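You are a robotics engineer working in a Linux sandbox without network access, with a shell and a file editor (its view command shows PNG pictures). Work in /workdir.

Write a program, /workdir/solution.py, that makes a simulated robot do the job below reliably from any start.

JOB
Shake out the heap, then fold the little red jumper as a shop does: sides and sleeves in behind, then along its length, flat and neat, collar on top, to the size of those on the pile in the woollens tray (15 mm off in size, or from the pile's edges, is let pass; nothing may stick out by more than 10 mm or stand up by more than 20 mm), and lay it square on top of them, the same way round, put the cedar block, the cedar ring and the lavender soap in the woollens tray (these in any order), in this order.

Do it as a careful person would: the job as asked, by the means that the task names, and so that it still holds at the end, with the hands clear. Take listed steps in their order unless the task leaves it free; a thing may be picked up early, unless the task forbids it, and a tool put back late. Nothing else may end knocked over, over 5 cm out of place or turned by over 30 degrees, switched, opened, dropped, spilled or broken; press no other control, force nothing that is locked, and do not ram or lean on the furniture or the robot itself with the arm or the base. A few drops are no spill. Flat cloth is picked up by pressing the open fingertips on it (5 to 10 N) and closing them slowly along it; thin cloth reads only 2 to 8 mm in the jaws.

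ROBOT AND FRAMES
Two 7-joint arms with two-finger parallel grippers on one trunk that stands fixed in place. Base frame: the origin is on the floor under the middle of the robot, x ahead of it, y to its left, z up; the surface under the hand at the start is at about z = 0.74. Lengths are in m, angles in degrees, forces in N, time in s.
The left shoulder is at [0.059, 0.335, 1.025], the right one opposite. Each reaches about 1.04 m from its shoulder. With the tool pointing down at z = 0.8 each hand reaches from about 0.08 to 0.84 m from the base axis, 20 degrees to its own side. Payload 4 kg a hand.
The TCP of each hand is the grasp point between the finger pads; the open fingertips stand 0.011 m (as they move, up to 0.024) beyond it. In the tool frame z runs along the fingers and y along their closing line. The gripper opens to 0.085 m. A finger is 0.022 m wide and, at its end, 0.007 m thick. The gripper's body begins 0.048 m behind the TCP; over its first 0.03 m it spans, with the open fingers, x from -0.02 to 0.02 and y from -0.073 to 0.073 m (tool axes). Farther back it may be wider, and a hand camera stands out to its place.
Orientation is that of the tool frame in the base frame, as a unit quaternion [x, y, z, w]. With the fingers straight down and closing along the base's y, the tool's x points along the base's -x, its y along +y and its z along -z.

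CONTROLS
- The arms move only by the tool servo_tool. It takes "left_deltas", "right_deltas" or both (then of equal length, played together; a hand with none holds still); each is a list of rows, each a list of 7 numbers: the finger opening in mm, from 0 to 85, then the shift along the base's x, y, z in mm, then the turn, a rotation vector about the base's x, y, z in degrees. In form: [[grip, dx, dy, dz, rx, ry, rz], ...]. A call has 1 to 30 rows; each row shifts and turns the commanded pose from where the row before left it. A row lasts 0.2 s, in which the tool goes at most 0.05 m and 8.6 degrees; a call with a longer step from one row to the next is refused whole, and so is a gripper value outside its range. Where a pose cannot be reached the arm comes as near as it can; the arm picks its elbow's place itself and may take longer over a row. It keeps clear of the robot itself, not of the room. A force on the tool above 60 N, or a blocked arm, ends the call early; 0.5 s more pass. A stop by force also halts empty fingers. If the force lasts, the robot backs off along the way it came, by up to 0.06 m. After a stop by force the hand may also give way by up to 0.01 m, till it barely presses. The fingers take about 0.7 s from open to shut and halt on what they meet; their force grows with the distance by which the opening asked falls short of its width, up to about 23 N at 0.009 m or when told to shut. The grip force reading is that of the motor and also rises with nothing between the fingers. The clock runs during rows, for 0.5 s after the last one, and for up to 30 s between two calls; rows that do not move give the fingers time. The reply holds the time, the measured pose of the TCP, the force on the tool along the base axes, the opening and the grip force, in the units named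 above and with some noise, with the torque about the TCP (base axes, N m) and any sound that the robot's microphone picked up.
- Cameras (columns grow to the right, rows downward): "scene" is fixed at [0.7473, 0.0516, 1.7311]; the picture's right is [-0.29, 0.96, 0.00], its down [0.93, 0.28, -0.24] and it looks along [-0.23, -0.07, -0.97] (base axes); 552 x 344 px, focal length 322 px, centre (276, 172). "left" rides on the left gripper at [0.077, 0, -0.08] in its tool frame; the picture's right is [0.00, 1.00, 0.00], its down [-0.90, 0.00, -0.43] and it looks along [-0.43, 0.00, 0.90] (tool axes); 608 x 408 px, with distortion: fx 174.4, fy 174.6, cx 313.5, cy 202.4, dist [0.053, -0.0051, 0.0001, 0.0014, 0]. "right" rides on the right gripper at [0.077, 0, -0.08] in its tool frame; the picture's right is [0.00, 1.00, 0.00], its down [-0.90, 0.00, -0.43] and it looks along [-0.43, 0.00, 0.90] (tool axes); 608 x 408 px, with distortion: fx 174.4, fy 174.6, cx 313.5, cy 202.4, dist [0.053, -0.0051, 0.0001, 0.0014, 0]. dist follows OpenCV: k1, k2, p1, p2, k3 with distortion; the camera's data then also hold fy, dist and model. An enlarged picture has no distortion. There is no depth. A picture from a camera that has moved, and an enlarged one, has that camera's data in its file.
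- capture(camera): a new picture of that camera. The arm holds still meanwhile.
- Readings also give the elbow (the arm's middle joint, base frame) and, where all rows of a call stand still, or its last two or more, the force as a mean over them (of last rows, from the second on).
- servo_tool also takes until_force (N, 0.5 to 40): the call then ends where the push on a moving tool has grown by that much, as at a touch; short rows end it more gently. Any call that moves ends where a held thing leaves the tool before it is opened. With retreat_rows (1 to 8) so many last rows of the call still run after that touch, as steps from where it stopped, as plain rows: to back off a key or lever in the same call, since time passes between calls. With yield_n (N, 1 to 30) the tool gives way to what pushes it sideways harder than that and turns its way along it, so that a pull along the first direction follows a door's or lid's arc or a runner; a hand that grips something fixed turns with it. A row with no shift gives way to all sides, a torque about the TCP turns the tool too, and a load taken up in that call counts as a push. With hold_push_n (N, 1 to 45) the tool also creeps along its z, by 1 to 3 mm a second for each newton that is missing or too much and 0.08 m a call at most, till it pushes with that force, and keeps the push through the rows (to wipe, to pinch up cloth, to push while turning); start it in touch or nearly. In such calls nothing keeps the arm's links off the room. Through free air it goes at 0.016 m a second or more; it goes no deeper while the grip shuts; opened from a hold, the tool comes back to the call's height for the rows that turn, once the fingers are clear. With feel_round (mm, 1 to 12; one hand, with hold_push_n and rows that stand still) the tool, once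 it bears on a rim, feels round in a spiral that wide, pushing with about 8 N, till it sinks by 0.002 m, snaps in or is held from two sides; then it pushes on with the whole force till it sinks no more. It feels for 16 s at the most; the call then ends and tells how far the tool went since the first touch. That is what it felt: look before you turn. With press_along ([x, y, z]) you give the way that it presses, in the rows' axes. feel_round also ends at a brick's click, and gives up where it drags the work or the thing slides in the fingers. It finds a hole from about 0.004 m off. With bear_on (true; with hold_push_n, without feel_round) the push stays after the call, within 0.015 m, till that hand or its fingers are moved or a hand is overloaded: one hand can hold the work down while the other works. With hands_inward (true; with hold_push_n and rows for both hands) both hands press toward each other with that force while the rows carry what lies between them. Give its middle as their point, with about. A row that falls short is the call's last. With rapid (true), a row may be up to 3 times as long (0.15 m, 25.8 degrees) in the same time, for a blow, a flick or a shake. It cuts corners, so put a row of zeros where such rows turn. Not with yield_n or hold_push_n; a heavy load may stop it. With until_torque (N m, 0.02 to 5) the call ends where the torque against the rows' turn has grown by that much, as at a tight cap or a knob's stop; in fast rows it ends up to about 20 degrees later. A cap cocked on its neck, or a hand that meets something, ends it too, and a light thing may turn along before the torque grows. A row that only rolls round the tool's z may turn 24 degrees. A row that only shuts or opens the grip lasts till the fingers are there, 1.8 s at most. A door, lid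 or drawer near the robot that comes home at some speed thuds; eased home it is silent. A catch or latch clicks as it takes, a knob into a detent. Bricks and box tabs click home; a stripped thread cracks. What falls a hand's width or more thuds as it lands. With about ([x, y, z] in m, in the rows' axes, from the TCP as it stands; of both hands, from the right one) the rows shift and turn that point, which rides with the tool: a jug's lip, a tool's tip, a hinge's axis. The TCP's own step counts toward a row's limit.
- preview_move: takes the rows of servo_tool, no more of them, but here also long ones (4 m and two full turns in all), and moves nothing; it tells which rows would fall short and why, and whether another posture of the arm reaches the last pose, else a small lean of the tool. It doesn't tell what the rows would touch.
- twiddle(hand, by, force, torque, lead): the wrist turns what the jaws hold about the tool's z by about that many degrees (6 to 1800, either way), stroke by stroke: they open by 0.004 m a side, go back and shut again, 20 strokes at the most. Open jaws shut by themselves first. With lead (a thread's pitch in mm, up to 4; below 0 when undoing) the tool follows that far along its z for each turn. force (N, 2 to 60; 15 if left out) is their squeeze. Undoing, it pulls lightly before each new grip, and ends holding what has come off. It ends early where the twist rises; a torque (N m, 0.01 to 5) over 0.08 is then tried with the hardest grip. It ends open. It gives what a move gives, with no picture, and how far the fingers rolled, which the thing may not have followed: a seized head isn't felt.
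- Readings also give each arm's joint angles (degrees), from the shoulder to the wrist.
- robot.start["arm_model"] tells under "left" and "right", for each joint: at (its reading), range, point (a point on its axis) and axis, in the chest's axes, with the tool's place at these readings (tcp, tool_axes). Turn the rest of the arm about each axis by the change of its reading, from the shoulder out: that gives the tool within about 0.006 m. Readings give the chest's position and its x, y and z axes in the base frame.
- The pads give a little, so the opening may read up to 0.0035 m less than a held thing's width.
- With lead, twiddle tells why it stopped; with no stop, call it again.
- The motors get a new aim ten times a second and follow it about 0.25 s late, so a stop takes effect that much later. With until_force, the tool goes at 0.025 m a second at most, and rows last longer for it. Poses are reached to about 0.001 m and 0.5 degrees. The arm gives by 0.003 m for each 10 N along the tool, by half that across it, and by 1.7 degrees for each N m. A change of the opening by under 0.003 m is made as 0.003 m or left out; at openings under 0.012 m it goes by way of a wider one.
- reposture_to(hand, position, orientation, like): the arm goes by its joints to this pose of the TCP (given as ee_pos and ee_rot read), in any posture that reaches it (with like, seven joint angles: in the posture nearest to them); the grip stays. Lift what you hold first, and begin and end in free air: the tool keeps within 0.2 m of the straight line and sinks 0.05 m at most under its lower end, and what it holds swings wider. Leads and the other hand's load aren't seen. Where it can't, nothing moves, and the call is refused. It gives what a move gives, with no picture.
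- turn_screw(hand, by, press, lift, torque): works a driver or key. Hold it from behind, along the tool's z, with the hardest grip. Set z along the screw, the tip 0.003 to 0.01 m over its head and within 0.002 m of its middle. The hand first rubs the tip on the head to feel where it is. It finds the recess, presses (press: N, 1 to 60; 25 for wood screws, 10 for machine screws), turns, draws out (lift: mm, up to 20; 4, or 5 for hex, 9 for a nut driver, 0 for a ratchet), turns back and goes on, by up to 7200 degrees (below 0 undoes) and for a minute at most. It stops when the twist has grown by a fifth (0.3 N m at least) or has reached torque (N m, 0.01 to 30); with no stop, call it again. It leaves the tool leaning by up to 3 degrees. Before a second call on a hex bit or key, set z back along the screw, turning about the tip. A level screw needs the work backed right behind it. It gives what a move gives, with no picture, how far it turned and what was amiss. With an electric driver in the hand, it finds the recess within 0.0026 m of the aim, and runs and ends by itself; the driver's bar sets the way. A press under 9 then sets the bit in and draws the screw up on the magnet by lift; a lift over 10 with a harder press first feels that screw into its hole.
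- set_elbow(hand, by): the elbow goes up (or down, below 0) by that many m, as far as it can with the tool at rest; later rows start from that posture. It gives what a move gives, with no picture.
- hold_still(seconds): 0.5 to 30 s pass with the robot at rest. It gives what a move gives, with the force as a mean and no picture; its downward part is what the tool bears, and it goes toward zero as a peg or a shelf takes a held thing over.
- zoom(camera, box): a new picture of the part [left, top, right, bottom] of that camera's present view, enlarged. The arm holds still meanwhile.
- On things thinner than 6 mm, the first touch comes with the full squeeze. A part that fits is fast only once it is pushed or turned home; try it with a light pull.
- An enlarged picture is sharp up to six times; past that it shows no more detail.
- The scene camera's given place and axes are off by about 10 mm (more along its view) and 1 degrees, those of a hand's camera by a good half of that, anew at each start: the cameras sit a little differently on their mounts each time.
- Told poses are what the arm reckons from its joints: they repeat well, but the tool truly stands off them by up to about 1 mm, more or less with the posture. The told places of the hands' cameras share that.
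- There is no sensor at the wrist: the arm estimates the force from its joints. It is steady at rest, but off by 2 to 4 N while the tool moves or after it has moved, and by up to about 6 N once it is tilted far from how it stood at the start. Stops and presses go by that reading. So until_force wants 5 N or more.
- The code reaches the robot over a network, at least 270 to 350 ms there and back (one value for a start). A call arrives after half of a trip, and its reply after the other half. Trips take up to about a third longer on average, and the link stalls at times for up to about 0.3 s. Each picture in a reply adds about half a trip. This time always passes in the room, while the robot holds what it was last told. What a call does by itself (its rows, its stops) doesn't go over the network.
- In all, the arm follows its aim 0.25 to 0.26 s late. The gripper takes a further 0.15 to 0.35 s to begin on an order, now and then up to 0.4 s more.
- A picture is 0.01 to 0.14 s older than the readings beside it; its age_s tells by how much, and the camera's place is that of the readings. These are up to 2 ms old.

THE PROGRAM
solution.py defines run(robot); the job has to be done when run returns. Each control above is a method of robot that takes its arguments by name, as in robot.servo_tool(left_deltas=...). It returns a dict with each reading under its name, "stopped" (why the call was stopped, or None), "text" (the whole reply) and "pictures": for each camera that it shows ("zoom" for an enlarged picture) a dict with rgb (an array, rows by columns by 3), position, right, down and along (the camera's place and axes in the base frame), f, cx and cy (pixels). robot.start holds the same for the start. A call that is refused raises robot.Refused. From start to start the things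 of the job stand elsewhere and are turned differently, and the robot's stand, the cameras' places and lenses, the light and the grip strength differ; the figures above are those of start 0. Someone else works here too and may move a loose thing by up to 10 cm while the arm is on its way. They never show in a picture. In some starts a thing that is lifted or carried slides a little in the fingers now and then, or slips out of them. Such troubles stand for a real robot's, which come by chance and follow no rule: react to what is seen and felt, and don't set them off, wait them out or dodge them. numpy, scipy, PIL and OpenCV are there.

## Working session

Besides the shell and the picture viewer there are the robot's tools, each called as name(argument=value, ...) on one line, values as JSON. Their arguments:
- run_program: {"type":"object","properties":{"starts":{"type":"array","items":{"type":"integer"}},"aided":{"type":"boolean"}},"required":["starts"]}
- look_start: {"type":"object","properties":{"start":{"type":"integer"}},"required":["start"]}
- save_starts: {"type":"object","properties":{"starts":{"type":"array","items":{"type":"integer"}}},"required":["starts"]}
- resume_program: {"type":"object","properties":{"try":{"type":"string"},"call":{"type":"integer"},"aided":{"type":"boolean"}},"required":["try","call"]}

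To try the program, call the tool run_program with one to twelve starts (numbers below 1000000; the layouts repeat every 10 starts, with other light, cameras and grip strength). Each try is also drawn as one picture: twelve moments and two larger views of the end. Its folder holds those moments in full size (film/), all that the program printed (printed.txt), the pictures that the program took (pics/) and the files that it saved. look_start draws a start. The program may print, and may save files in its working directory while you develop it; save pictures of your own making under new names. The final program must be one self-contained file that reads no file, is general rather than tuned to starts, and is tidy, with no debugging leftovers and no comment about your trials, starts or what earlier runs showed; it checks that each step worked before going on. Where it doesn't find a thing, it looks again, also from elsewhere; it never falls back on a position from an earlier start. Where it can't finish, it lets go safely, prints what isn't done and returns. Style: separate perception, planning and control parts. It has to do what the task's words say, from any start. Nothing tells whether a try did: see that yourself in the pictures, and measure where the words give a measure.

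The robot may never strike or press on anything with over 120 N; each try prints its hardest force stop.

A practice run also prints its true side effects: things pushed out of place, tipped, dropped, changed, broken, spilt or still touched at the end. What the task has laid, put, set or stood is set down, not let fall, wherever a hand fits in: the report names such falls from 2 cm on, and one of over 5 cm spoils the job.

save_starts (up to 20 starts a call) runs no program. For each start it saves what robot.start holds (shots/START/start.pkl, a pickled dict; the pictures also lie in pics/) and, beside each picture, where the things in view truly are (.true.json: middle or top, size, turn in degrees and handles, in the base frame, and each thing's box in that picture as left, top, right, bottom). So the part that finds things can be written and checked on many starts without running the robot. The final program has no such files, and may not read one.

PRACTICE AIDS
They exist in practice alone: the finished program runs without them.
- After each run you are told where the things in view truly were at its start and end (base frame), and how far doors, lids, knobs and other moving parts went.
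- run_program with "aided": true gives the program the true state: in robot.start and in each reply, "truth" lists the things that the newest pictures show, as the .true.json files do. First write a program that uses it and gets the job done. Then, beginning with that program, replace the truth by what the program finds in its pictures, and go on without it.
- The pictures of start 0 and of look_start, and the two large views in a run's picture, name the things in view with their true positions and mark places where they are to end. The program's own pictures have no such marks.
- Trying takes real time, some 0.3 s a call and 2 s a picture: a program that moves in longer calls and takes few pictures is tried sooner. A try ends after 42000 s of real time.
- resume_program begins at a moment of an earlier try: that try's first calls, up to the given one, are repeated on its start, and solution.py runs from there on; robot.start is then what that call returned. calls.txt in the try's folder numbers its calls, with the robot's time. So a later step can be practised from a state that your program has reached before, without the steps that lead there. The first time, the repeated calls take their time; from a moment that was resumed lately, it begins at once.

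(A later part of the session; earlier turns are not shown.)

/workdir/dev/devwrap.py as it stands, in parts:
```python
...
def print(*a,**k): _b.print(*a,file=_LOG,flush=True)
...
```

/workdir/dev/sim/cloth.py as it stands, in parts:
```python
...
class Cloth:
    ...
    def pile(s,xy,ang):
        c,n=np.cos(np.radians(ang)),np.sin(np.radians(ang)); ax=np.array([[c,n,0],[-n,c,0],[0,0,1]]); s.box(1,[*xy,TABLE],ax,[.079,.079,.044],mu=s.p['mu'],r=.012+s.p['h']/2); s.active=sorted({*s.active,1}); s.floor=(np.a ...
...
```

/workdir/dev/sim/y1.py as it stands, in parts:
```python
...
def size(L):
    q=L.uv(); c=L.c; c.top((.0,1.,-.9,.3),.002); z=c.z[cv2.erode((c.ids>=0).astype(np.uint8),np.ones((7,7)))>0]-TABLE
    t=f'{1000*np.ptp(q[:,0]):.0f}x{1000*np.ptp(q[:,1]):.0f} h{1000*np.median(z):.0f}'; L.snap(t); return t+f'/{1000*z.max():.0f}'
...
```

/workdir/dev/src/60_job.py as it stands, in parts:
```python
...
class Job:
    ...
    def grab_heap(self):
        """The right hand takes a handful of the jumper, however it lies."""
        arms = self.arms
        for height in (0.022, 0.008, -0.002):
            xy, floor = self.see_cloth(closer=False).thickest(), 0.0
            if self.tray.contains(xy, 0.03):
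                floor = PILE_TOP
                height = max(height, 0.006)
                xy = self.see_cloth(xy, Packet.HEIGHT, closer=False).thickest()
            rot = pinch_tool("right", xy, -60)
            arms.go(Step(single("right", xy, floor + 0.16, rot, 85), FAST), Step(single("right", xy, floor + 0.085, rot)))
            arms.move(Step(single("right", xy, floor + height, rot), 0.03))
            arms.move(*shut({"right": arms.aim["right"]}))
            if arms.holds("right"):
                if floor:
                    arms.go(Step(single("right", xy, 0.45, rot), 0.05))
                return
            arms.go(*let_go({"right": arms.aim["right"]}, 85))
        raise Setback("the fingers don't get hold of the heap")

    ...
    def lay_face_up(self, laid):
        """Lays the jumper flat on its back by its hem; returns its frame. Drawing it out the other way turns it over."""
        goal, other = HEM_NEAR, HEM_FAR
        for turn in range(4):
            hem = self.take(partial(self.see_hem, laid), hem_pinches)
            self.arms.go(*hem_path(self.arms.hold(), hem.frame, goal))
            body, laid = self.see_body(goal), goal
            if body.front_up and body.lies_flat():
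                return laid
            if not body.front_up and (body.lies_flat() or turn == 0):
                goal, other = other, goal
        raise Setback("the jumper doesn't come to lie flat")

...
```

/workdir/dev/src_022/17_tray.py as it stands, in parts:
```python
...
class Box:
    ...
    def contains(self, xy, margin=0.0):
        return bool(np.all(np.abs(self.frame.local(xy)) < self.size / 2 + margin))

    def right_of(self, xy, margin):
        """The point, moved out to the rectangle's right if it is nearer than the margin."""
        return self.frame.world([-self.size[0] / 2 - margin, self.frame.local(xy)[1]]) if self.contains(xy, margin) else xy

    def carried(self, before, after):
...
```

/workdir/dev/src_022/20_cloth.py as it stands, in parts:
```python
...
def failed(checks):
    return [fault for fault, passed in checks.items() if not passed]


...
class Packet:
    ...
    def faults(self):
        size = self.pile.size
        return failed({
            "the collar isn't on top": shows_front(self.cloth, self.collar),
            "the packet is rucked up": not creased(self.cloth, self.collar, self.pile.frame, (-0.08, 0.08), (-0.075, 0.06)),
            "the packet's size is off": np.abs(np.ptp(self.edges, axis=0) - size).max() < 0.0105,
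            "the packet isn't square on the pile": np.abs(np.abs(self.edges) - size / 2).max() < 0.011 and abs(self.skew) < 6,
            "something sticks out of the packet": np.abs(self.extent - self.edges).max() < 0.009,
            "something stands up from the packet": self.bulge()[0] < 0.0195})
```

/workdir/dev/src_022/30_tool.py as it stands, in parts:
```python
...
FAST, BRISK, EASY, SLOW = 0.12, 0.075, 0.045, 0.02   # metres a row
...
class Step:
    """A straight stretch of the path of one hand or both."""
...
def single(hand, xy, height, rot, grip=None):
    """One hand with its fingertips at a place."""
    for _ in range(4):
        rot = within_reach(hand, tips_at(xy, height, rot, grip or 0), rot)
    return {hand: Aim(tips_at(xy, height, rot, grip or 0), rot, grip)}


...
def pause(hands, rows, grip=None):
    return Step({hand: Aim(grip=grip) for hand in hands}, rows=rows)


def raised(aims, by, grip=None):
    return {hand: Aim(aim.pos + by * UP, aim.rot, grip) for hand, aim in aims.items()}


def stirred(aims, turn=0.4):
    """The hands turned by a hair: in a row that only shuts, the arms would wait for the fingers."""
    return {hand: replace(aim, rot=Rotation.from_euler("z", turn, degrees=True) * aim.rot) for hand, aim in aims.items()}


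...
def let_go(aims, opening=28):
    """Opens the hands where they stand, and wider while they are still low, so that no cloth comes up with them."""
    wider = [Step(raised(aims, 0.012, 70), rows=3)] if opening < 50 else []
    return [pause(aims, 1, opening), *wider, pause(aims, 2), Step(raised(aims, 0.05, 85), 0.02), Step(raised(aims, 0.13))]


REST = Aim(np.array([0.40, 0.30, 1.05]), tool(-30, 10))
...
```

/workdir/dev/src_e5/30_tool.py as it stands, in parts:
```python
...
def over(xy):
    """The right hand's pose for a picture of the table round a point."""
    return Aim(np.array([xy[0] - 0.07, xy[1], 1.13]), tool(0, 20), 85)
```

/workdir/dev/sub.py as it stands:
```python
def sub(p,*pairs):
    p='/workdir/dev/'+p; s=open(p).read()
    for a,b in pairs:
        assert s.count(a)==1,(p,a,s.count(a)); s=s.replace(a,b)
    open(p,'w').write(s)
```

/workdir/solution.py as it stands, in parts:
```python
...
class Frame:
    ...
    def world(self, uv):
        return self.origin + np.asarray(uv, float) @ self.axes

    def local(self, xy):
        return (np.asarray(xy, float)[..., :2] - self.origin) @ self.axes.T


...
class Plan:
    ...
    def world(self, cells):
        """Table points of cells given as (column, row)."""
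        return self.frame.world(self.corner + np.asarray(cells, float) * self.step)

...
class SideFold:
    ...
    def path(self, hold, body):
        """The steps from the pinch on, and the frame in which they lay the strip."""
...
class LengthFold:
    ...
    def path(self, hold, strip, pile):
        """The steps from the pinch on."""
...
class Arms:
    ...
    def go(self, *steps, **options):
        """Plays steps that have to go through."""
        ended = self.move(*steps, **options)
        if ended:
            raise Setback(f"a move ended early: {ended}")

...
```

```bash
cd /workdir/dev; python3 - <<'E'
from sub import sub
sub('src/17_tray.py',("""        return self.frame.world([-self.size[0] / 2 - margin, self.frame.local(xy)[1]]) if self.contains(xy, margin) else xy
""","""        moved = self.frame.world([-self.size[0] / 2 - margin, self.frame.local(xy)[1]])
        return moved if self.contains(xy, margin) else xy
"""))
sub('src/20_cloth.py',("""        size = self.pile.size
        return failed({""","""        size, frame = self.pile.size, self.pile.frame
        offset = np.abs(np.abs(self.edges) - size / 2).max()
        return failed({"""),
("self.collar, self.pile.frame, (-0.08, 0.08), (-0.075, 0.06))","self.collar, frame, (-0.08, 0.08), (-0.075, 0.06))"),
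("np.abs(np.abs(self.edges) - size / 2).max() < 0.011 and","offset < 0.011 and"))
sub('src/30_tool.py',("""    return {hand: replace(aim, rot=Rotation.from_euler("z", turn, degrees=True) * aim.rot) for hand, aim in aims.items()}
""","""    hair = Rotation.from_euler("z", turn, degrees=True)
    return {hand: replace(aim, rot=hair * aim.rot) for hand, aim in aims.items()}
"""),("""    return [pause(aims, 1, opening), *wider, pause(aims, 2), Step(raised(aims, 0.05, 85), 0.02), Step(raised(aims, 0.13))]
""","""    return [pause(aims, 1, opening), *wider, pause(aims, 2),
            Step(raised(aims, 0.05, 85), SLOW), Step(raised(aims, 0.13))]
"""))
sub('src/60_job.py',("""            arms.go(Step(single("right", xy, floor + 0.16, rot, 85), FAST), Step(single("right", xy, floor + 0.085, rot)))
""","""            arms.go(Step(single("right", xy, floor + 0.16, rot, 85), FAST),
                    Step(single("right", xy, floor + 0.085, rot)))
"""),('''"""Lays the jumper flat on its back by its hem; returns its frame. Drawing it out the other way turns it over."""''','''"""Lays the jumper on its back by its hem; returns its frame. Drawing it out the other way turns it over."""'''))
E
export OMP_NUM_THREADS=1; ./build.sh "e10.py dry0.py"; python3 mock.py 0 q 2>&1 | tail -3; cat dry.py; ./build.sh final; awk 'length>120' ../solution.py; python3 -c "
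import sys; sys.path.insert(0,'/workdir'); import solution; print('ok')"
```

```text
attempts 1 undone []
awake 101.05000000000003 t 409.2999999999997
# ---- dry run: synthetic cloth pictures, hands kept above the real heap
import inspect as _ins
_rng=np.random.default_rng(0); _n={}
def _body(r,l):
    """outline with sleeves: 't' trailing, 'n' aside, 'f' folded"""
    def half(m):
        if m=='f': return np.array([[0,0],[.08,0],[.085,.1],[.088,.22],[.085,.28],[.082,.338],[.061,.352],[.047,.369],[0,.356]])
        sl={'t':[[.20,.25],[.16,.43],[.11,.43],[.11,.326]],'n':[[.30,.33],[.27,.37],[.17,.3],[.128,.316]]}[m]
        return np.vstack([[[0,0]],HALF_BODY[:4],sl,HALF_BODY[5:]])
    return np.vstack([half(r),half(l)[::-1]*[-1,1]])
def _draw(s,hand,P,h=.004):
    a=s.arms; p,r=a.measured(hand); cam=dict(a.robot.start['pictures'][hand]); cam.update(position=p+r.apply([.077,0,-.08]),right=r.apply([0,1,0]),down=r.apply([-.903,0,-.43]),along=r.apply([-.43,0,.903]))
    im=np.full_like(cam['rgb'],150); v=View(cam); P=np.vstack([np.linspace(a_,b,10) for a_,b in zip(P,np.roll(P,-1,0))])
    cv2.fillPoly(im,[np.clip(v.project([above(x,h) for x in P]),-3000,3000).round().astype(np.int32)],(120,40,20))
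    cam['rgb']=im; return View(cam)
_R=lambda m:_rng.uniform(-m,m); _jog=lambda f:Frame(f.origin+[_R(.006),_R(.006)],f.angle+_R(3)); _S={}
def _see(s,around=Job.WORK,height=0.004,closer=True):
    s.clear('left'); s.arms.reposture('right',lookout(around)); return Cloth(_draw(s,'right',_S['P'],_S['h']),height)
def _after(name,f):
    g=globals()[name]
    def w(*a): _S['P']=f(*a); _S['h']=.004; return g(*a)
    globals()[name]=w
_S.update(P=np.array([.46,-.32])+0.08*heading(np.arange(0,360,30)).T,h=.004)
def _strand(*a):
    _n['d']=_n.get('d',0)+1; e=(-.88 if _n['d']%2==0 else -.7)+_R(.03); x=.46+_R(.06); return np.array([[.44,-.18],[.48,-.18],[.52,-.5],[x+.02,e],[x-.02,e],[.4,-.5]])
_after('draw_path',_strand)
_TH=np.array([[0,0],[.1285,0],[.14,.1],[.25,.18],[.38,.18],[.38,.21],[0,.206]])
def _cuff(*a):
    _n['c']=_n.get('c',0)+1
    if _n['c']==1 and _n['k']%3==0: x=.45+_R(.06); y=-.5+_R(.1); return np.array([[.66,-.15],[.68,-.15],[.6,-.5],[.68,-.87],[.66,-.87],[x,y-.04],[x,y+.04]])
    return Frame(np.array([.37+_R(.03),-.52+_R(.03)]),_R(14)).world(np.vstack([_TH,_TH[::-1]*[-1,1]]))
_after('cuff_path',_cuff)
def _hem(h,f,goal): _n['lay']=_n.get('lay',0)+1; return _jog(goal).world(_body('t','t'))
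_after('hem_path',_hem); _after('sleeve_path',lambda b,t:b.hem.world(_body('n','n')))
_sp=SideFold.path
def _sp2(s,h,b):
    r=_sp(s,h,b); _S['P']=_jog(r[1]).world(_body('f','f')); return r
SideFold.path=_sp2
_lp=LengthFold.path
def _lp2(s,h,st,pile):
    _S.update(P=Frame(pile.world([0,-.275]),pile.angle).world(np.maximum(_body('f','f'),[-1,.185])),h=.075); return _lp(s,h,st,pile)
LengthFold.path=_lp2
def front_seam(view,frame,h): return 0.03 if (_n.get('lay',0)+_n['k'])%2 else 0
def _packet(s):
    s.see_tray()
    for u in (0.0,0.09): s.arms.travel("left", Aim(above(s.pile.frame.world([u, -0.07]), 0.34), tool(s.pile.frame.angle), 85)); v=_draw(s,'left',_S['P'],.075) if u==0 else v
    return Packet([v,v],s.pile)
Job.see_packet=_packet; Job.see_cloth=_see
Cloth.differs=lambda s,o,xy:_rng.random()<.06
Arms.holds=lambda s,h:s.aim[h].grip==0
_tips_at=tips_at; DRY=0.115
def _high(xy,height,rot,opening=0): return _tips_at(xy,max(height,DRY) if xy[1]<-0.13 else height,rot,opening)
_fj=Exp.fold_jumper
def _fj2(s):
    global tips_at,_rng; _n['k']=s.k; _rng=np.random.default_rng(s.k); tips_at=_high; _fj(s); tips_at=_tips_at
Exp.fold_jumper=_fj2
Exp.stow_things=lambda s:[]
ok
```

run_program(starts=[212,213,214,215,216,217,218,219,220,221,222,223])

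```text
start 212: the program ran to its end; ended at 853 s after 412 calls; force stops 0; side effects: none; picture: runs/024_start212/film.png
truly, at the start (base frame, m): little red jumper middle [0.464, -0.331, 0.763], its own corners (two of the hem, then the upper outer ends) [[0.377, -0.37, 0.742], [0.375, -0.301, 0.743], [0.463, -0.256, 0.753], [0.527, -0.364, 0.745]], the middle of its top edge [0.486, -0.276, 0.742], 20% lying open; cedar block middle [0.716, 0.087, 0.75], turned -69.0 degrees; woollens tray top [0.417, 0.051, 0.745], turned -93.0 degrees; cedar ring middle [0.626, -0.067, 0.748], turned 59.0 degrees; lavender soap middle [0.699, -0.082, 0.75], turned -91.0 degrees; folded jumper middle [0.434, 0.019, 0.783], turned -92.0 degrees; folded jumper middle [0.443, 0.027, 0.758], turned -95.0 degrees; woollens tray middle [0.417, 0.051, 0.751], turned -93.0 degrees
truly, at the end (base frame, m): little red jumper middle [0.413, 0.017, 0.81], its own corners (two of the hem, then the upper outer ends) [[0.358, 0.05, 0.805], [0.436, 0.024, 0.801], [0.474, -0.014, 0.802], [0.476, 0.048, 0.808]], the middle of its top edge [0.512, 0.007, 0.803], 22% lying open; cedar block middle [0.435, 0.147, 0.755], turned 177.0 degrees; cedar ring middle [0.507, 0.143, 0.753], turned 1.0 degrees; lavender soap middle [0.364, 0.149, 0.755], turned 178.0 degrees; folded jumper middle [0.434, 0.019, 0.783], turned -92.0 degrees; woollens tray middle [0.417, 0.051, 0.751], turned -93.0 degrees; folded jumper middle [0.443, 0.027, 0.758], turned -95.0 degrees
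The fold didn't come out well: the left hand can't reach the cloth.
The job is done.

start 213: the program ran to its end; ended at 485 s after 246 calls; force stops 0; side effects: none; picture: runs/024_start213/film.png
truly, at the start (base frame, m): little red jumper middle [0.464, -0.331, 0.763], its own corners (two of the hem, then the upper outer ends) [[0.377, -0.37, 0.742], [0.375, -0.301, 0.743], [0.463, -0.256, 0.753], [0.527, -0.364, 0.745]], the middle of its top edge [0.486, -0.276, 0.742], 20% lying open; cedar block middle [0.713, 0.145, 0.75], turned -75.0 degrees; woollens tray top [0.429, 0.034, 0.745], turned -88.0 degrees; cedar ring middle [0.747, -0.149, 0.748], turned 127.0 degrees; lavender soap middle [0.632, -0.105, 0.75], turned -85.0 degrees; folded jumper middle [0.449, 0.005, 0.783], turned -87.0 degrees; folded jumper middle [0.453, 0.013, 0.758], turned -90.0 degrees; woollens tray middle [0.429, 0.034, 0.751], turned -88.0 degrees
truly, at the end (base frame, m): little red jumper middle [0.43, 0.003, 0.81], its own corners (two of the hem, then the upper outer ends) [[0.385, 0.032, 0.803], [0.444, 0.001, 0.809], [0.495, -0.026, 0.801], [0.495, 0.041, 0.809]], the middle of its top edge [0.534, 0.008, 0.804], 22% lying open; cedar block middle [0.442, 0.129, 0.755], turned -179.0 degrees; cedar ring middle [0.514, 0.132, 0.753], turned 73.0 degrees; lavender soap middle [0.37, 0.127, 0.755], turned -178.0 degrees; folded jumper middle [0.449, 0.004, 0.783], turned -87.0 degrees; woollens tray middle [0.429, 0.034, 0.751], turned -88.0 degrees; folded jumper middle [0.453, 0.013, 0.758], turned -90.0 degrees
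The job is done.

start 214: the program ran to its end; ended at 1520 s after 711 calls; force stops 0; side effects: none; picture: runs/024_start214/film.png
truly, at the start (base frame, m): little red jumper middle [0.464, -0.331, 0.763], its own corners (two of the hem, then the upper outer ends) [[0.377, -0.37, 0.742], [0.375, -0.301, 0.743], [0.463, -0.256, 0.753], [0.527, -0.364, 0.745]], the middle of its top edge [0.486, -0.276, 0.742], 20% lying open; cedar block middle [0.734, 0.167, 0.75], turned -85.0 degrees; woollens tray top [0.412, 0.091, 0.745], turned -91.0 degrees; cedar ring middle [0.624, 0.024, 0.748], turned 102.0 degrees; lavender soap middle [0.7, -0.191, 0.75], turned -79.0 degrees; folded jumper middle [0.43, 0.061, 0.783], turned -90.0 degrees; folded jumper middle [0.437, 0.069, 0.758], turned -92.0 degrees; woollens tray middle [0.412, 0.091, 0.751], turned -91.0 degrees
truly, at the end (base frame, m): little red jumper middle [0.414, 0.059, 0.81], its own corners (two of the hem, then the upper outer ends) [[0.398, 0.099, 0.822], [0.439, 0.062, 0.804], [0.473, 0.01, 0.805], [0.478, 0.113, 0.82]], the middle of its top edge [0.516, 0.051, 0.801], 23% lying open; cedar block middle [0.426, 0.188, 0.755], turned 179.0 degrees; cedar ring middle [0.498, 0.188, 0.753], turned 40.0 degrees; lavender soap middle [0.354, 0.187, 0.755], turned -180.0 degrees; folded jumper middle [0.43, 0.061, 0.783], turned -90.0 degrees; woollens tray middle [0.412, 0.091, 0.751], turned -91.0 degrees; folded jumper middle [0.437, 0.069, 0.758], turned -92.0 degrees
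truly, parts that move: light switch rocker turns from -7 (shut) to 7 (open) degrees: 7 at the start, 7 to 7 on the way, 7 at the end
The fold didn't come out well: something sticks out of the strip.
The fold didn't come out well: the hem doesn't show.
The fold didn't come out well: the jumper doesn't come to lie flat.
The job is done.

start 215: the program ran to its end; ended at 597 s after 317 calls; force stops 0; side effects: none; picture: runs/024_start215/film.png
truly, at the start (base frame, m): little red jumper middle [0.459, -0.317, 0.764], its own corners (two of the hem, then the upper outer ends) [[0.446, -0.414, 0.745], [0.371, -0.232, 0.743], [0.435, -0.275, 0.748], [0.514, -0.312, 0.743]], the middle of its top edge [0.393, -0.341, 0.741], 20% lying open; cedar block middle [0.635, 0.142, 0.75], turned -99.0 degrees; woollens tray top [0.413, 0.005, 0.745], turned -93.0 degrees; cedar ring middle [0.697, 0.075, 0.748], turned 53.0 degrees; lavender soap middle [0.679, -0.115, 0.75], turned -91.0 degrees; folded jumper middle [0.431, -0.026, 0.783], turned -91.0 degrees; folded jumper middle [0.439, -0.018, 0.758], turned -94.0 degrees; woollens tray middle [0.413, 0.005, 0.751], turned -93.0 degrees
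truly, at the end (base frame, m): little red jumper middle [0.436, -0.016, 0.809], its own corners (two of the hem, then the upper outer ends) [[0.384, 0.038, 0.806], [0.394, -0.063, 0.807], [0.489, -0.043, 0.801], [0.509, 0.013, 0.803]], the middle of its top edge [0.538, -0.024, 0.803], 23% lying open; cedar block middle [0.513, 0.115, 0.755], turned -176.0 degrees; cedar ring middle [0.441, 0.108, 0.753], turned -14.0 degrees; lavender soap middle [0.369, 0.104, 0.755], turned -175.0 degrees; folded jumper middle [0.465, -0.02, 0.783], turned -92.0 degrees; folded jumper middle [0.458, 0.002, 0.758], turned -88.0 degrees; woollens tray middle [0.434, 0.004, 0.751], turned -86.0 degrees
The fold didn't come out well: a move ended early: stopped in row 3 (left hand): the held thing left the tool; the commanded pose is now the measured one.
The job is done.

start 216: the program ran to its end; ended at 517 s after 272 calls; force stops 0; side effects: none; picture: runs/024_start216/film.png
truly, at the start (base frame, m): little red jumper middle [0.459, -0.318, 0.764], its own corners (two of the hem, then the upper outer ends) [[0.446, -0.414, 0.745], [0.371, -0.232, 0.743], [0.435, -0.275, 0.748], [0.514, -0.312, 0.743]], the middle of its top edge [0.393, -0.342, 0.741], 20% lying open; cedar block middle [0.639, 0.173, 0.75], turned -99.0 degrees; woollens tray top [0.429, 0.065, 0.745], turned -85.0 degrees; cedar ring middle [0.694, 0.071, 0.748], turned 86.0 degrees; lavender soap middle [0.692, -0.176, 0.75], turned -76.0 degrees; folded jumper middle [0.451, 0.037, 0.783], turned -84.0 degrees; folded jumper middle [0.453, 0.049, 0.758], turned -86.0 degrees; woollens tray middle [0.429, 0.065, 0.751], turned -85.0 degrees
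truly, at the end (base frame, m): little red jumper middle [0.424, 0.036, 0.81], its own corners (two of the hem, then the upper outer ends) [[0.371, 0.081, 0.809], [0.394, 0.007, 0.809], [0.488, 0.011, 0.802], [0.489, 0.07, 0.812]], the middle of its top edge [0.527, 0.044, 0.805], 23% lying open; cedar block middle [0.507, 0.169, 0.755], turned -175.0 degrees; cedar ring middle [0.435, 0.162, 0.753], turned 23.0 degrees; lavender soap middle [0.364, 0.155, 0.755], turned -176.0 degrees; folded jumper middle [0.451, 0.036, 0.783], turned -84.0 degrees; woollens tray middle [0.429, 0.065, 0.751], turned -85.0 degrees; folded jumper middle [0.454, 0.049, 0.758], turned -86.0 degrees
The job is done.

start 217: the program ran to its end; ended at 493 s after 261 calls; force stops 0; side effects: none; picture: runs/024_start217/film.png
truly, at the start (base frame, m): little red jumper middle [0.464, -0.33, 0.763], its own corners (two of the hem, then the upper outer ends) [[0.377, -0.369, 0.742], [0.375, -0.301, 0.743], [0.463, -0.256, 0.753], [0.527, -0.364, 0.745]], the middle of its top edge [0.486, -0.276, 0.742], 20% lying open; cedar block middle [0.706, -0.055, 0.75], turned -114.0 degrees; woollens tray top [0.442, 0.087, 0.745], turned -93.0 degrees; cedar ring middle [0.68, 0.065, 0.748], turned 74.0 degrees; lavender soap middle [0.741, -0.14, 0.75], turned -107.0 degrees; folded jumper middle [0.459, 0.056, 0.783], turned -92.0 degrees; folded jumper middle [0.468, 0.063, 0.758], turned -95.0 degrees; woollens tray middle [0.442, 0.087, 0.751], turned -93.0 degrees
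truly, at the end (base frame, m): little red jumper middle [0.44, 0.061, 0.812], its own corners (two of the hem, then the upper outer ends) [[0.383, 0.106, 0.813], [0.414, 0.046, 0.805], [0.48, 0.014, 0.813], [0.505, 0.083, 0.806]], the middle of its top edge [0.544, 0.058, 0.812], 21% lying open; cedar block middle [0.46, 0.182, 0.755], turned 177.0 degrees; cedar ring middle [0.531, 0.179, 0.753], turned 7.0 degrees; lavender soap middle [0.388, 0.185, 0.755], turned -93.0 degrees; folded jumper middle [0.459, 0.055, 0.783], turned -92.0 degrees; woollens tray middle [0.442, 0.087, 0.751], turned -93.0 degrees; folded jumper middle [0.468, 0.063, 0.758], turned -95.0 degrees
truly, parts that move: light switch rocker turns from -7 (shut) to 7 (open) degrees: 7 at the start, 7 to 7 on the way, 7 at the end
The job is done.

start 218: the program ran to its end; ended at 647 s after 320 calls; force stops 0; side effects: none; picture: runs/024_start218/film.png
truly, at the start (base frame, m): little red jumper middle [0.459, -0.317, 0.764], its own corners (two of the hem, then the upper outer ends) [[0.446, -0.414, 0.745], [0.371, -0.232, 0.743], [0.435, -0.275, 0.748], [0.514, -0.312, 0.743]], the middle of its top edge [0.393, -0.341, 0.741], 20% lying open; cedar block middle [0.69, 0.035, 0.75], turned -121.0 degrees; woollens tray top [0.418, 0.036, 0.745], turned -89.0 degrees; cedar ring middle [0.648, -0.092, 0.748], turned 117.0 degrees; lavender soap middle [0.737, -0.231, 0.75], turned -110.0 degrees; folded jumper middle [0.438, 0.006, 0.783], turned -87.0 degrees; folded jumper middle [0.443, 0.015, 0.758], turned -90.0 degrees; woollens tray middle [0.418, 0.036, 0.751], turned -89.0 degrees
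truly, at the end (base frame, m): little red jumper middle [0.415, 0.01, 0.809], its own corners (two of the hem, then the upper outer ends) [[0.361, 0.046, 0.804], [0.422, 0.01, 0.802], [0.485, -0.027, 0.801], [0.48, 0.042, 0.802]], the middle of its top edge [0.515, 0.022, 0.803], 24% lying open; cedar block middle [0.43, 0.132, 0.755], turned -178.0 degrees; cedar ring middle [0.501, 0.134, 0.753], turned 63.0 degrees; lavender soap middle [0.359, 0.131, 0.755], turned -179.0 degrees; folded jumper middle [0.438, 0.006, 0.783], turned -87.0 degrees; woollens tray middle [0.418, 0.036, 0.751], turned -89.0 degrees; folded jumper middle [0.443, 0.014, 0.758], turned -90.0 degrees
The job is done.

start 219: the program ran to its end; ended at 563 s after 288 calls; force stops 0; side effects: none; picture: runs/024_start219/film.png
truly, at the start (base frame, m): little red jumper middle [0.471, -0.312, 0.764], its own corners (two of the hem, then the upper outer ends) [[0.484, -0.216, 0.745], [0.559, -0.398, 0.743], [0.495, -0.355, 0.748], [0.416, -0.318, 0.743]], the middle of its top edge [0.537, -0.288, 0.741], 20% lying open; cedar block middle [0.661, 0.156, 0.75], turned -53.0 degrees; woollens tray top [0.422, 0.082, 0.745], turned -83.0 degrees; cedar ring middle [0.654, -0.016, 0.748], turned 75.0 degrees; lavender soap middle [0.697, -0.087, 0.75], turned -78.0 degrees; folded jumper middle [0.445, 0.054, 0.783], turned -82.0 degrees; woollens tray middle [0.422, 0.082, 0.751], turned -83.0 degrees; folded jumper middle [0.447, 0.069, 0.758], turned -85.0 degrees
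truly, at the end (base frame, m): little red jumper middle [0.422, 0.052, 0.81], its own corners (two of the hem, then the upper outer ends) [[0.369, 0.074, 0.802], [0.373, 0.01, 0.823], [0.499, 0.021, 0.812], [0.491, 0.099, 0.809]], the middle of its top edge [0.525, 0.062, 0.803], 23% lying open; cedar block middle [0.498, 0.188, 0.755], turned -174.0 degrees; cedar ring middle [0.427, 0.177, 0.753], turned 25.0 degrees; lavender soap middle [0.353, 0.171, 0.755], turned -174.0 degrees; folded jumper middle [0.445, 0.054, 0.783], turned -82.0 degrees; woollens tray middle [0.422, 0.082, 0.751], turned -83.0 degrees; folded jumper middle [0.447, 0.069, 0.758], turned -85.0 degrees
The job is done.

start 220: the program ran to its end; ended at 579 s after 283 calls; force stops 0; side effects: none; picture: runs/024_start220/film.png
truly, at the start (base frame, m): little red jumper middle [0.471, -0.312, 0.764], its own corners (two of the hem, then the upper outer ends) [[0.484, -0.216, 0.745], [0.559, -0.398, 0.743], [0.496, -0.355, 0.748], [0.416, -0.318, 0.743]], the middle of its top edge [0.537, -0.288, 0.741], 20% lying open; cedar block middle [0.666, 0.179, 0.75], turned -82.0 degrees; woollens tray top [0.415, 0.075, 0.745], turned -88.0 degrees; cedar ring middle [0.631, -0.098, 0.748], turned 74.0 degrees; lavender soap middle [0.717, -0.227, 0.75], turned -65.0 degrees; folded jumper middle [0.435, 0.045, 0.783], turned -87.0 degrees; folded jumper middle [0.439, 0.053, 0.758], turned -90.0 degrees; woollens tray middle [0.415, 0.075, 0.751], turned -88.0 degrees
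truly, at the end (base frame, m): little red jumper middle [0.415, 0.043, 0.811], its own corners (two of the hem, then the upper outer ends) [[0.385, 0.063, 0.803], [0.369, 0.005, 0.821], [0.487, 0.007, 0.819], [0.488, 0.083, 0.809]], the middle of its top edge [0.513, 0.037, 0.8], 22% lying open; cedar block middle [0.426, 0.173, 0.755], turned -178.0 degrees; cedar ring middle [0.498, 0.174, 0.753], turned 20.0 degrees; lavender soap middle [0.353, 0.168, 0.755], turned -179.0 degrees; folded jumper middle [0.435, 0.045, 0.783], turned -87.0 degrees; woollens tray middle [0.415, 0.075, 0.751], turned -88.0 degrees; folded jumper middle [0.44, 0.053, 0.758], turned -90.0 degrees
The job is done.

start 221: the program ran to its end; ended at 624 s after 325 calls; force stops 0; side effects: none; picture: runs/024_start221/film.png
truly, at the start (base frame, m): little red jumper middle [0.471, -0.312, 0.764], its own corners (two of the hem, then the upper outer ends) [[0.484, -0.216, 0.745], [0.559, -0.398, 0.743], [0.495, -0.355, 0.748], [0.416, -0.318, 0.743]], the middle of its top edge [0.537, -0.288, 0.741], 20% lying open; cedar block middle [0.66, 0.085, 0.75], turned -47.0 degrees; woollens tray top [0.418, 0.028, 0.745], turned -94.0 degrees; cedar ring middle [0.698, -0.065, 0.748], turned 66.0 degrees; lavender soap middle [0.693, 0.003, 0.75], turned -81.0 degrees; folded jumper middle [0.435, -0.004, 0.783], turned -92.0 degrees; folded jumper middle [0.444, 0.004, 0.758], turned -95.0 degrees; woollens tray middle [0.418, 0.028, 0.751], turned -94.0 degrees
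truly, at the end (base frame, m): little red jumper middle [0.413, -0.003, 0.81], its own corners (two of the hem, then the upper outer ends) [[0.38, 0.023, 0.803], [0.36, -0.05, 0.825], [0.482, -0.043, 0.803], [0.488, 0.013, 0.802]], the middle of its top edge [0.516, -0.013, 0.801], 22% lying open; cedar block middle [0.509, 0.119, 0.755], turned 177.0 degrees; cedar ring middle [0.437, 0.121, 0.753], turned 5.0 degrees; lavender soap middle [0.367, 0.125, 0.755], turned -93.0 degrees; folded jumper middle [0.436, -0.004, 0.783], turned -92.0 degrees; woollens tray middle [0.418, 0.027, 0.751], turned -93.0 degrees; folded jumper middle [0.444, 0.003, 0.758], turned -95.0 degrees
The job is done.

start 222: the program ran to its end; ended at 1840 s after 879 calls; force stops 0; side effects: none; picture: runs/024_start222/film.png
truly, at the start (base frame, m): little red jumper middle [0.464, -0.331, 0.763], its own corners (two of the hem, then the upper outer ends) [[0.377, -0.37, 0.742], [0.375, -0.301, 0.743], [0.463, -0.256, 0.753], [0.527, -0.364, 0.745]], the middle of its top edge [0.486, -0.276, 0.742], 20% lying open; cedar block middle [0.716, 0.087, 0.75], turned -69.0 degrees; woollens tray top [0.417, 0.051, 0.745], turned -93.0 degrees; cedar ring middle [0.626, -0.067, 0.748], turned 59.0 degrees; lavender soap middle [0.699, -0.082, 0.75], turned -91.0 degrees; folded jumper middle [0.434, 0.019, 0.783], turned -92.0 degrees; folded jumper middle [0.443, 0.027, 0.758], turned -95.0 degrees; woollens tray middle [0.417, 0.051, 0.751], turned -93.0 degrees
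truly, at the end (base frame, m): little red jumper middle [0.412, 0.018, 0.81], its own corners (two of the hem, then the upper outer ends) [[0.363, -0.024, 0.811], [0.365, 0.064, 0.81], [0.496, 0.051, 0.805], [0.449, -0.02, 0.811]], the middle of its top edge [0.517, 0.004, 0.801], 23% lying open; cedar block middle [0.435, 0.149, 0.755], turned 178.0 degrees; cedar ring middle [0.504, 0.143, 0.753], turned 2.0 degrees; lavender soap middle [0.361, 0.152, 0.755], turned 179.0 degrees; folded jumper middle [0.435, 0.019, 0.783], turned -92.0 degrees; woollens tray middle [0.417, 0.05, 0.751], turned -93.0 degrees; folded jumper middle [0.443, 0.026, 0.758], turned -95.0 degrees
The fold didn't come out well: the jumper doesn't come to lie flat.
The fold didn't come out well: something sticks out of the packet.
The fold didn't come out well: the packet is rucked up.
The fold didn't come out well: the collar isn't on top.
Not done: the collar isn't on top.

start 223: the program ran to its end; ended at 520 s after 261 calls; force stops 0; side effects: none; picture: runs/024_start223/film.png
truly, at the start (base frame, m): little red jumper middle [0.464, -0.33, 0.763], its own corners (two of the hem, then the upper outer ends) [[0.377, -0.369, 0.742], [0.375, -0.301, 0.743], [0.463, -0.256, 0.753], [0.527, -0.364, 0.745]], the middle of its top edge [0.486, -0.276, 0.742], 20% lying open; cedar block middle [0.713, 0.145, 0.75], turned -75.0 degrees; woollens tray top [0.429, 0.034, 0.745], turned -88.0 degrees; cedar ring middle [0.747, -0.148, 0.748], turned 127.0 degrees; lavender soap middle [0.632, -0.105, 0.75], turned -85.0 degrees; folded jumper middle [0.449, 0.005, 0.783], turned -87.0 degrees; woollens tray middle [0.429, 0.034, 0.751], turned -88.0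 degrees; folded jumper middle [0.453, 0.013, 0.758], turned -90.0 degrees
truly, at the end (base frame, m): little red jumper middle [0.427, 0.006, 0.812], its own corners (two of the hem, then the upper outer ends) [[0.376, 0.05, 0.823], [0.399, -0.007, 0.802], [0.494, -0.022, 0.806], [0.497, 0.039, 0.815]], the middle of its top edge [0.532, 0.011, 0.798], 22% lying open; cedar block middle [0.44, 0.129, 0.755], turned -178.0 degrees; cedar ring middle [0.51, 0.132, 0.753], turned 21.0 degrees; lavender soap middle [0.366, 0.125, 0.755], turned -177.0 degrees; folded jumper middle [0.449, 0.005, 0.783], turned -87.0 degrees; woollens tray middle [0.429, 0.034, 0.751], turned -88.0 degrees; folded jumper middle [0.453, 0.013, 0.758], turned -90.0 degrees
The job is done.
```

```bash
cd /workdir; ls runs/024_start222 runs/024_start222/film; ls runs/024_start213/pics | grep png | tr '\n' ' '; cat runs/024_start213/pics/$(ls runs/024_start213/pics | grep zoom.json | tail -1); tail -5 runs/024_start213/calls.txt
```

```text
runs/024_start222:
calls.txt
film
film.png
pics
printed.txt
solution.py

runs/024_start222/film:
00_0s.png
01_52s.png
02_101s.png
03_168s.png
04_266s.png
05_419s.png
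06_650s.png
07_803s.png
08_991s.png
09_1223s.png
10_1506s.png
11_1840s.png
000_left.png 000_right.png 000_scene.png 006_left.png 009_left.png 011_left.png 014_left.png 018_right.png 020_right.png 023_right.png 025_right.png 031_left.png 036_right.png 039_right.png 051_right.png 053_right.png 071_right.png 072_zoom.png 073_right.png 074_zoom.png 076_right.png 088_right.png 089_zoom.png 091_right.png 092_zoom.png 094_left.png 095_right.png 112_right.png 113_zoom.png 115_right.png 116_zoom.png 119_left.png 120_right.png 137_right.png 138_zoom.png 139_right.png 140_zoom.png 141_right.png 142_zoom.png 145_left.png 146_right.png 158_right.png 159_zoom.png 162_left.png 167_right.png 168_zoom.png 171_left.png 172_right.png 201_left.png 203_left.png 204_zoom.png 207_left.png 208_zoom.png 210_left.png 212_left.png 213_zoom.png 215_left.png 216_zoom.png 218_left.png 220_left.png 222_left.png 225_left.png 239_left.png 241_left.png 243_left.png 245_left.png 258_left.png 260_left.png 262_left.png 265_left.png 276_left.png 279_left.png 281_left.png 283_left.png 284_zoom.png 286_left.png 287_zoom.png {"position": [0.4548, 0.0931, 1.1593], "right": [0.03, -0.9996, -0.001], "down": [-0.9024, -0.0275, 0.4301], "along": [-0.4299, -0.0121, -0.9028], "f": 397.4, "cx": 147.5, "cy": 432.1, "age_s": 0.113}242 477.5 s servo_tool
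243 477.9 s capture
244 478.4 s zoom
245 481.8 s servo_tool
246 485.1 s reposture_to
```

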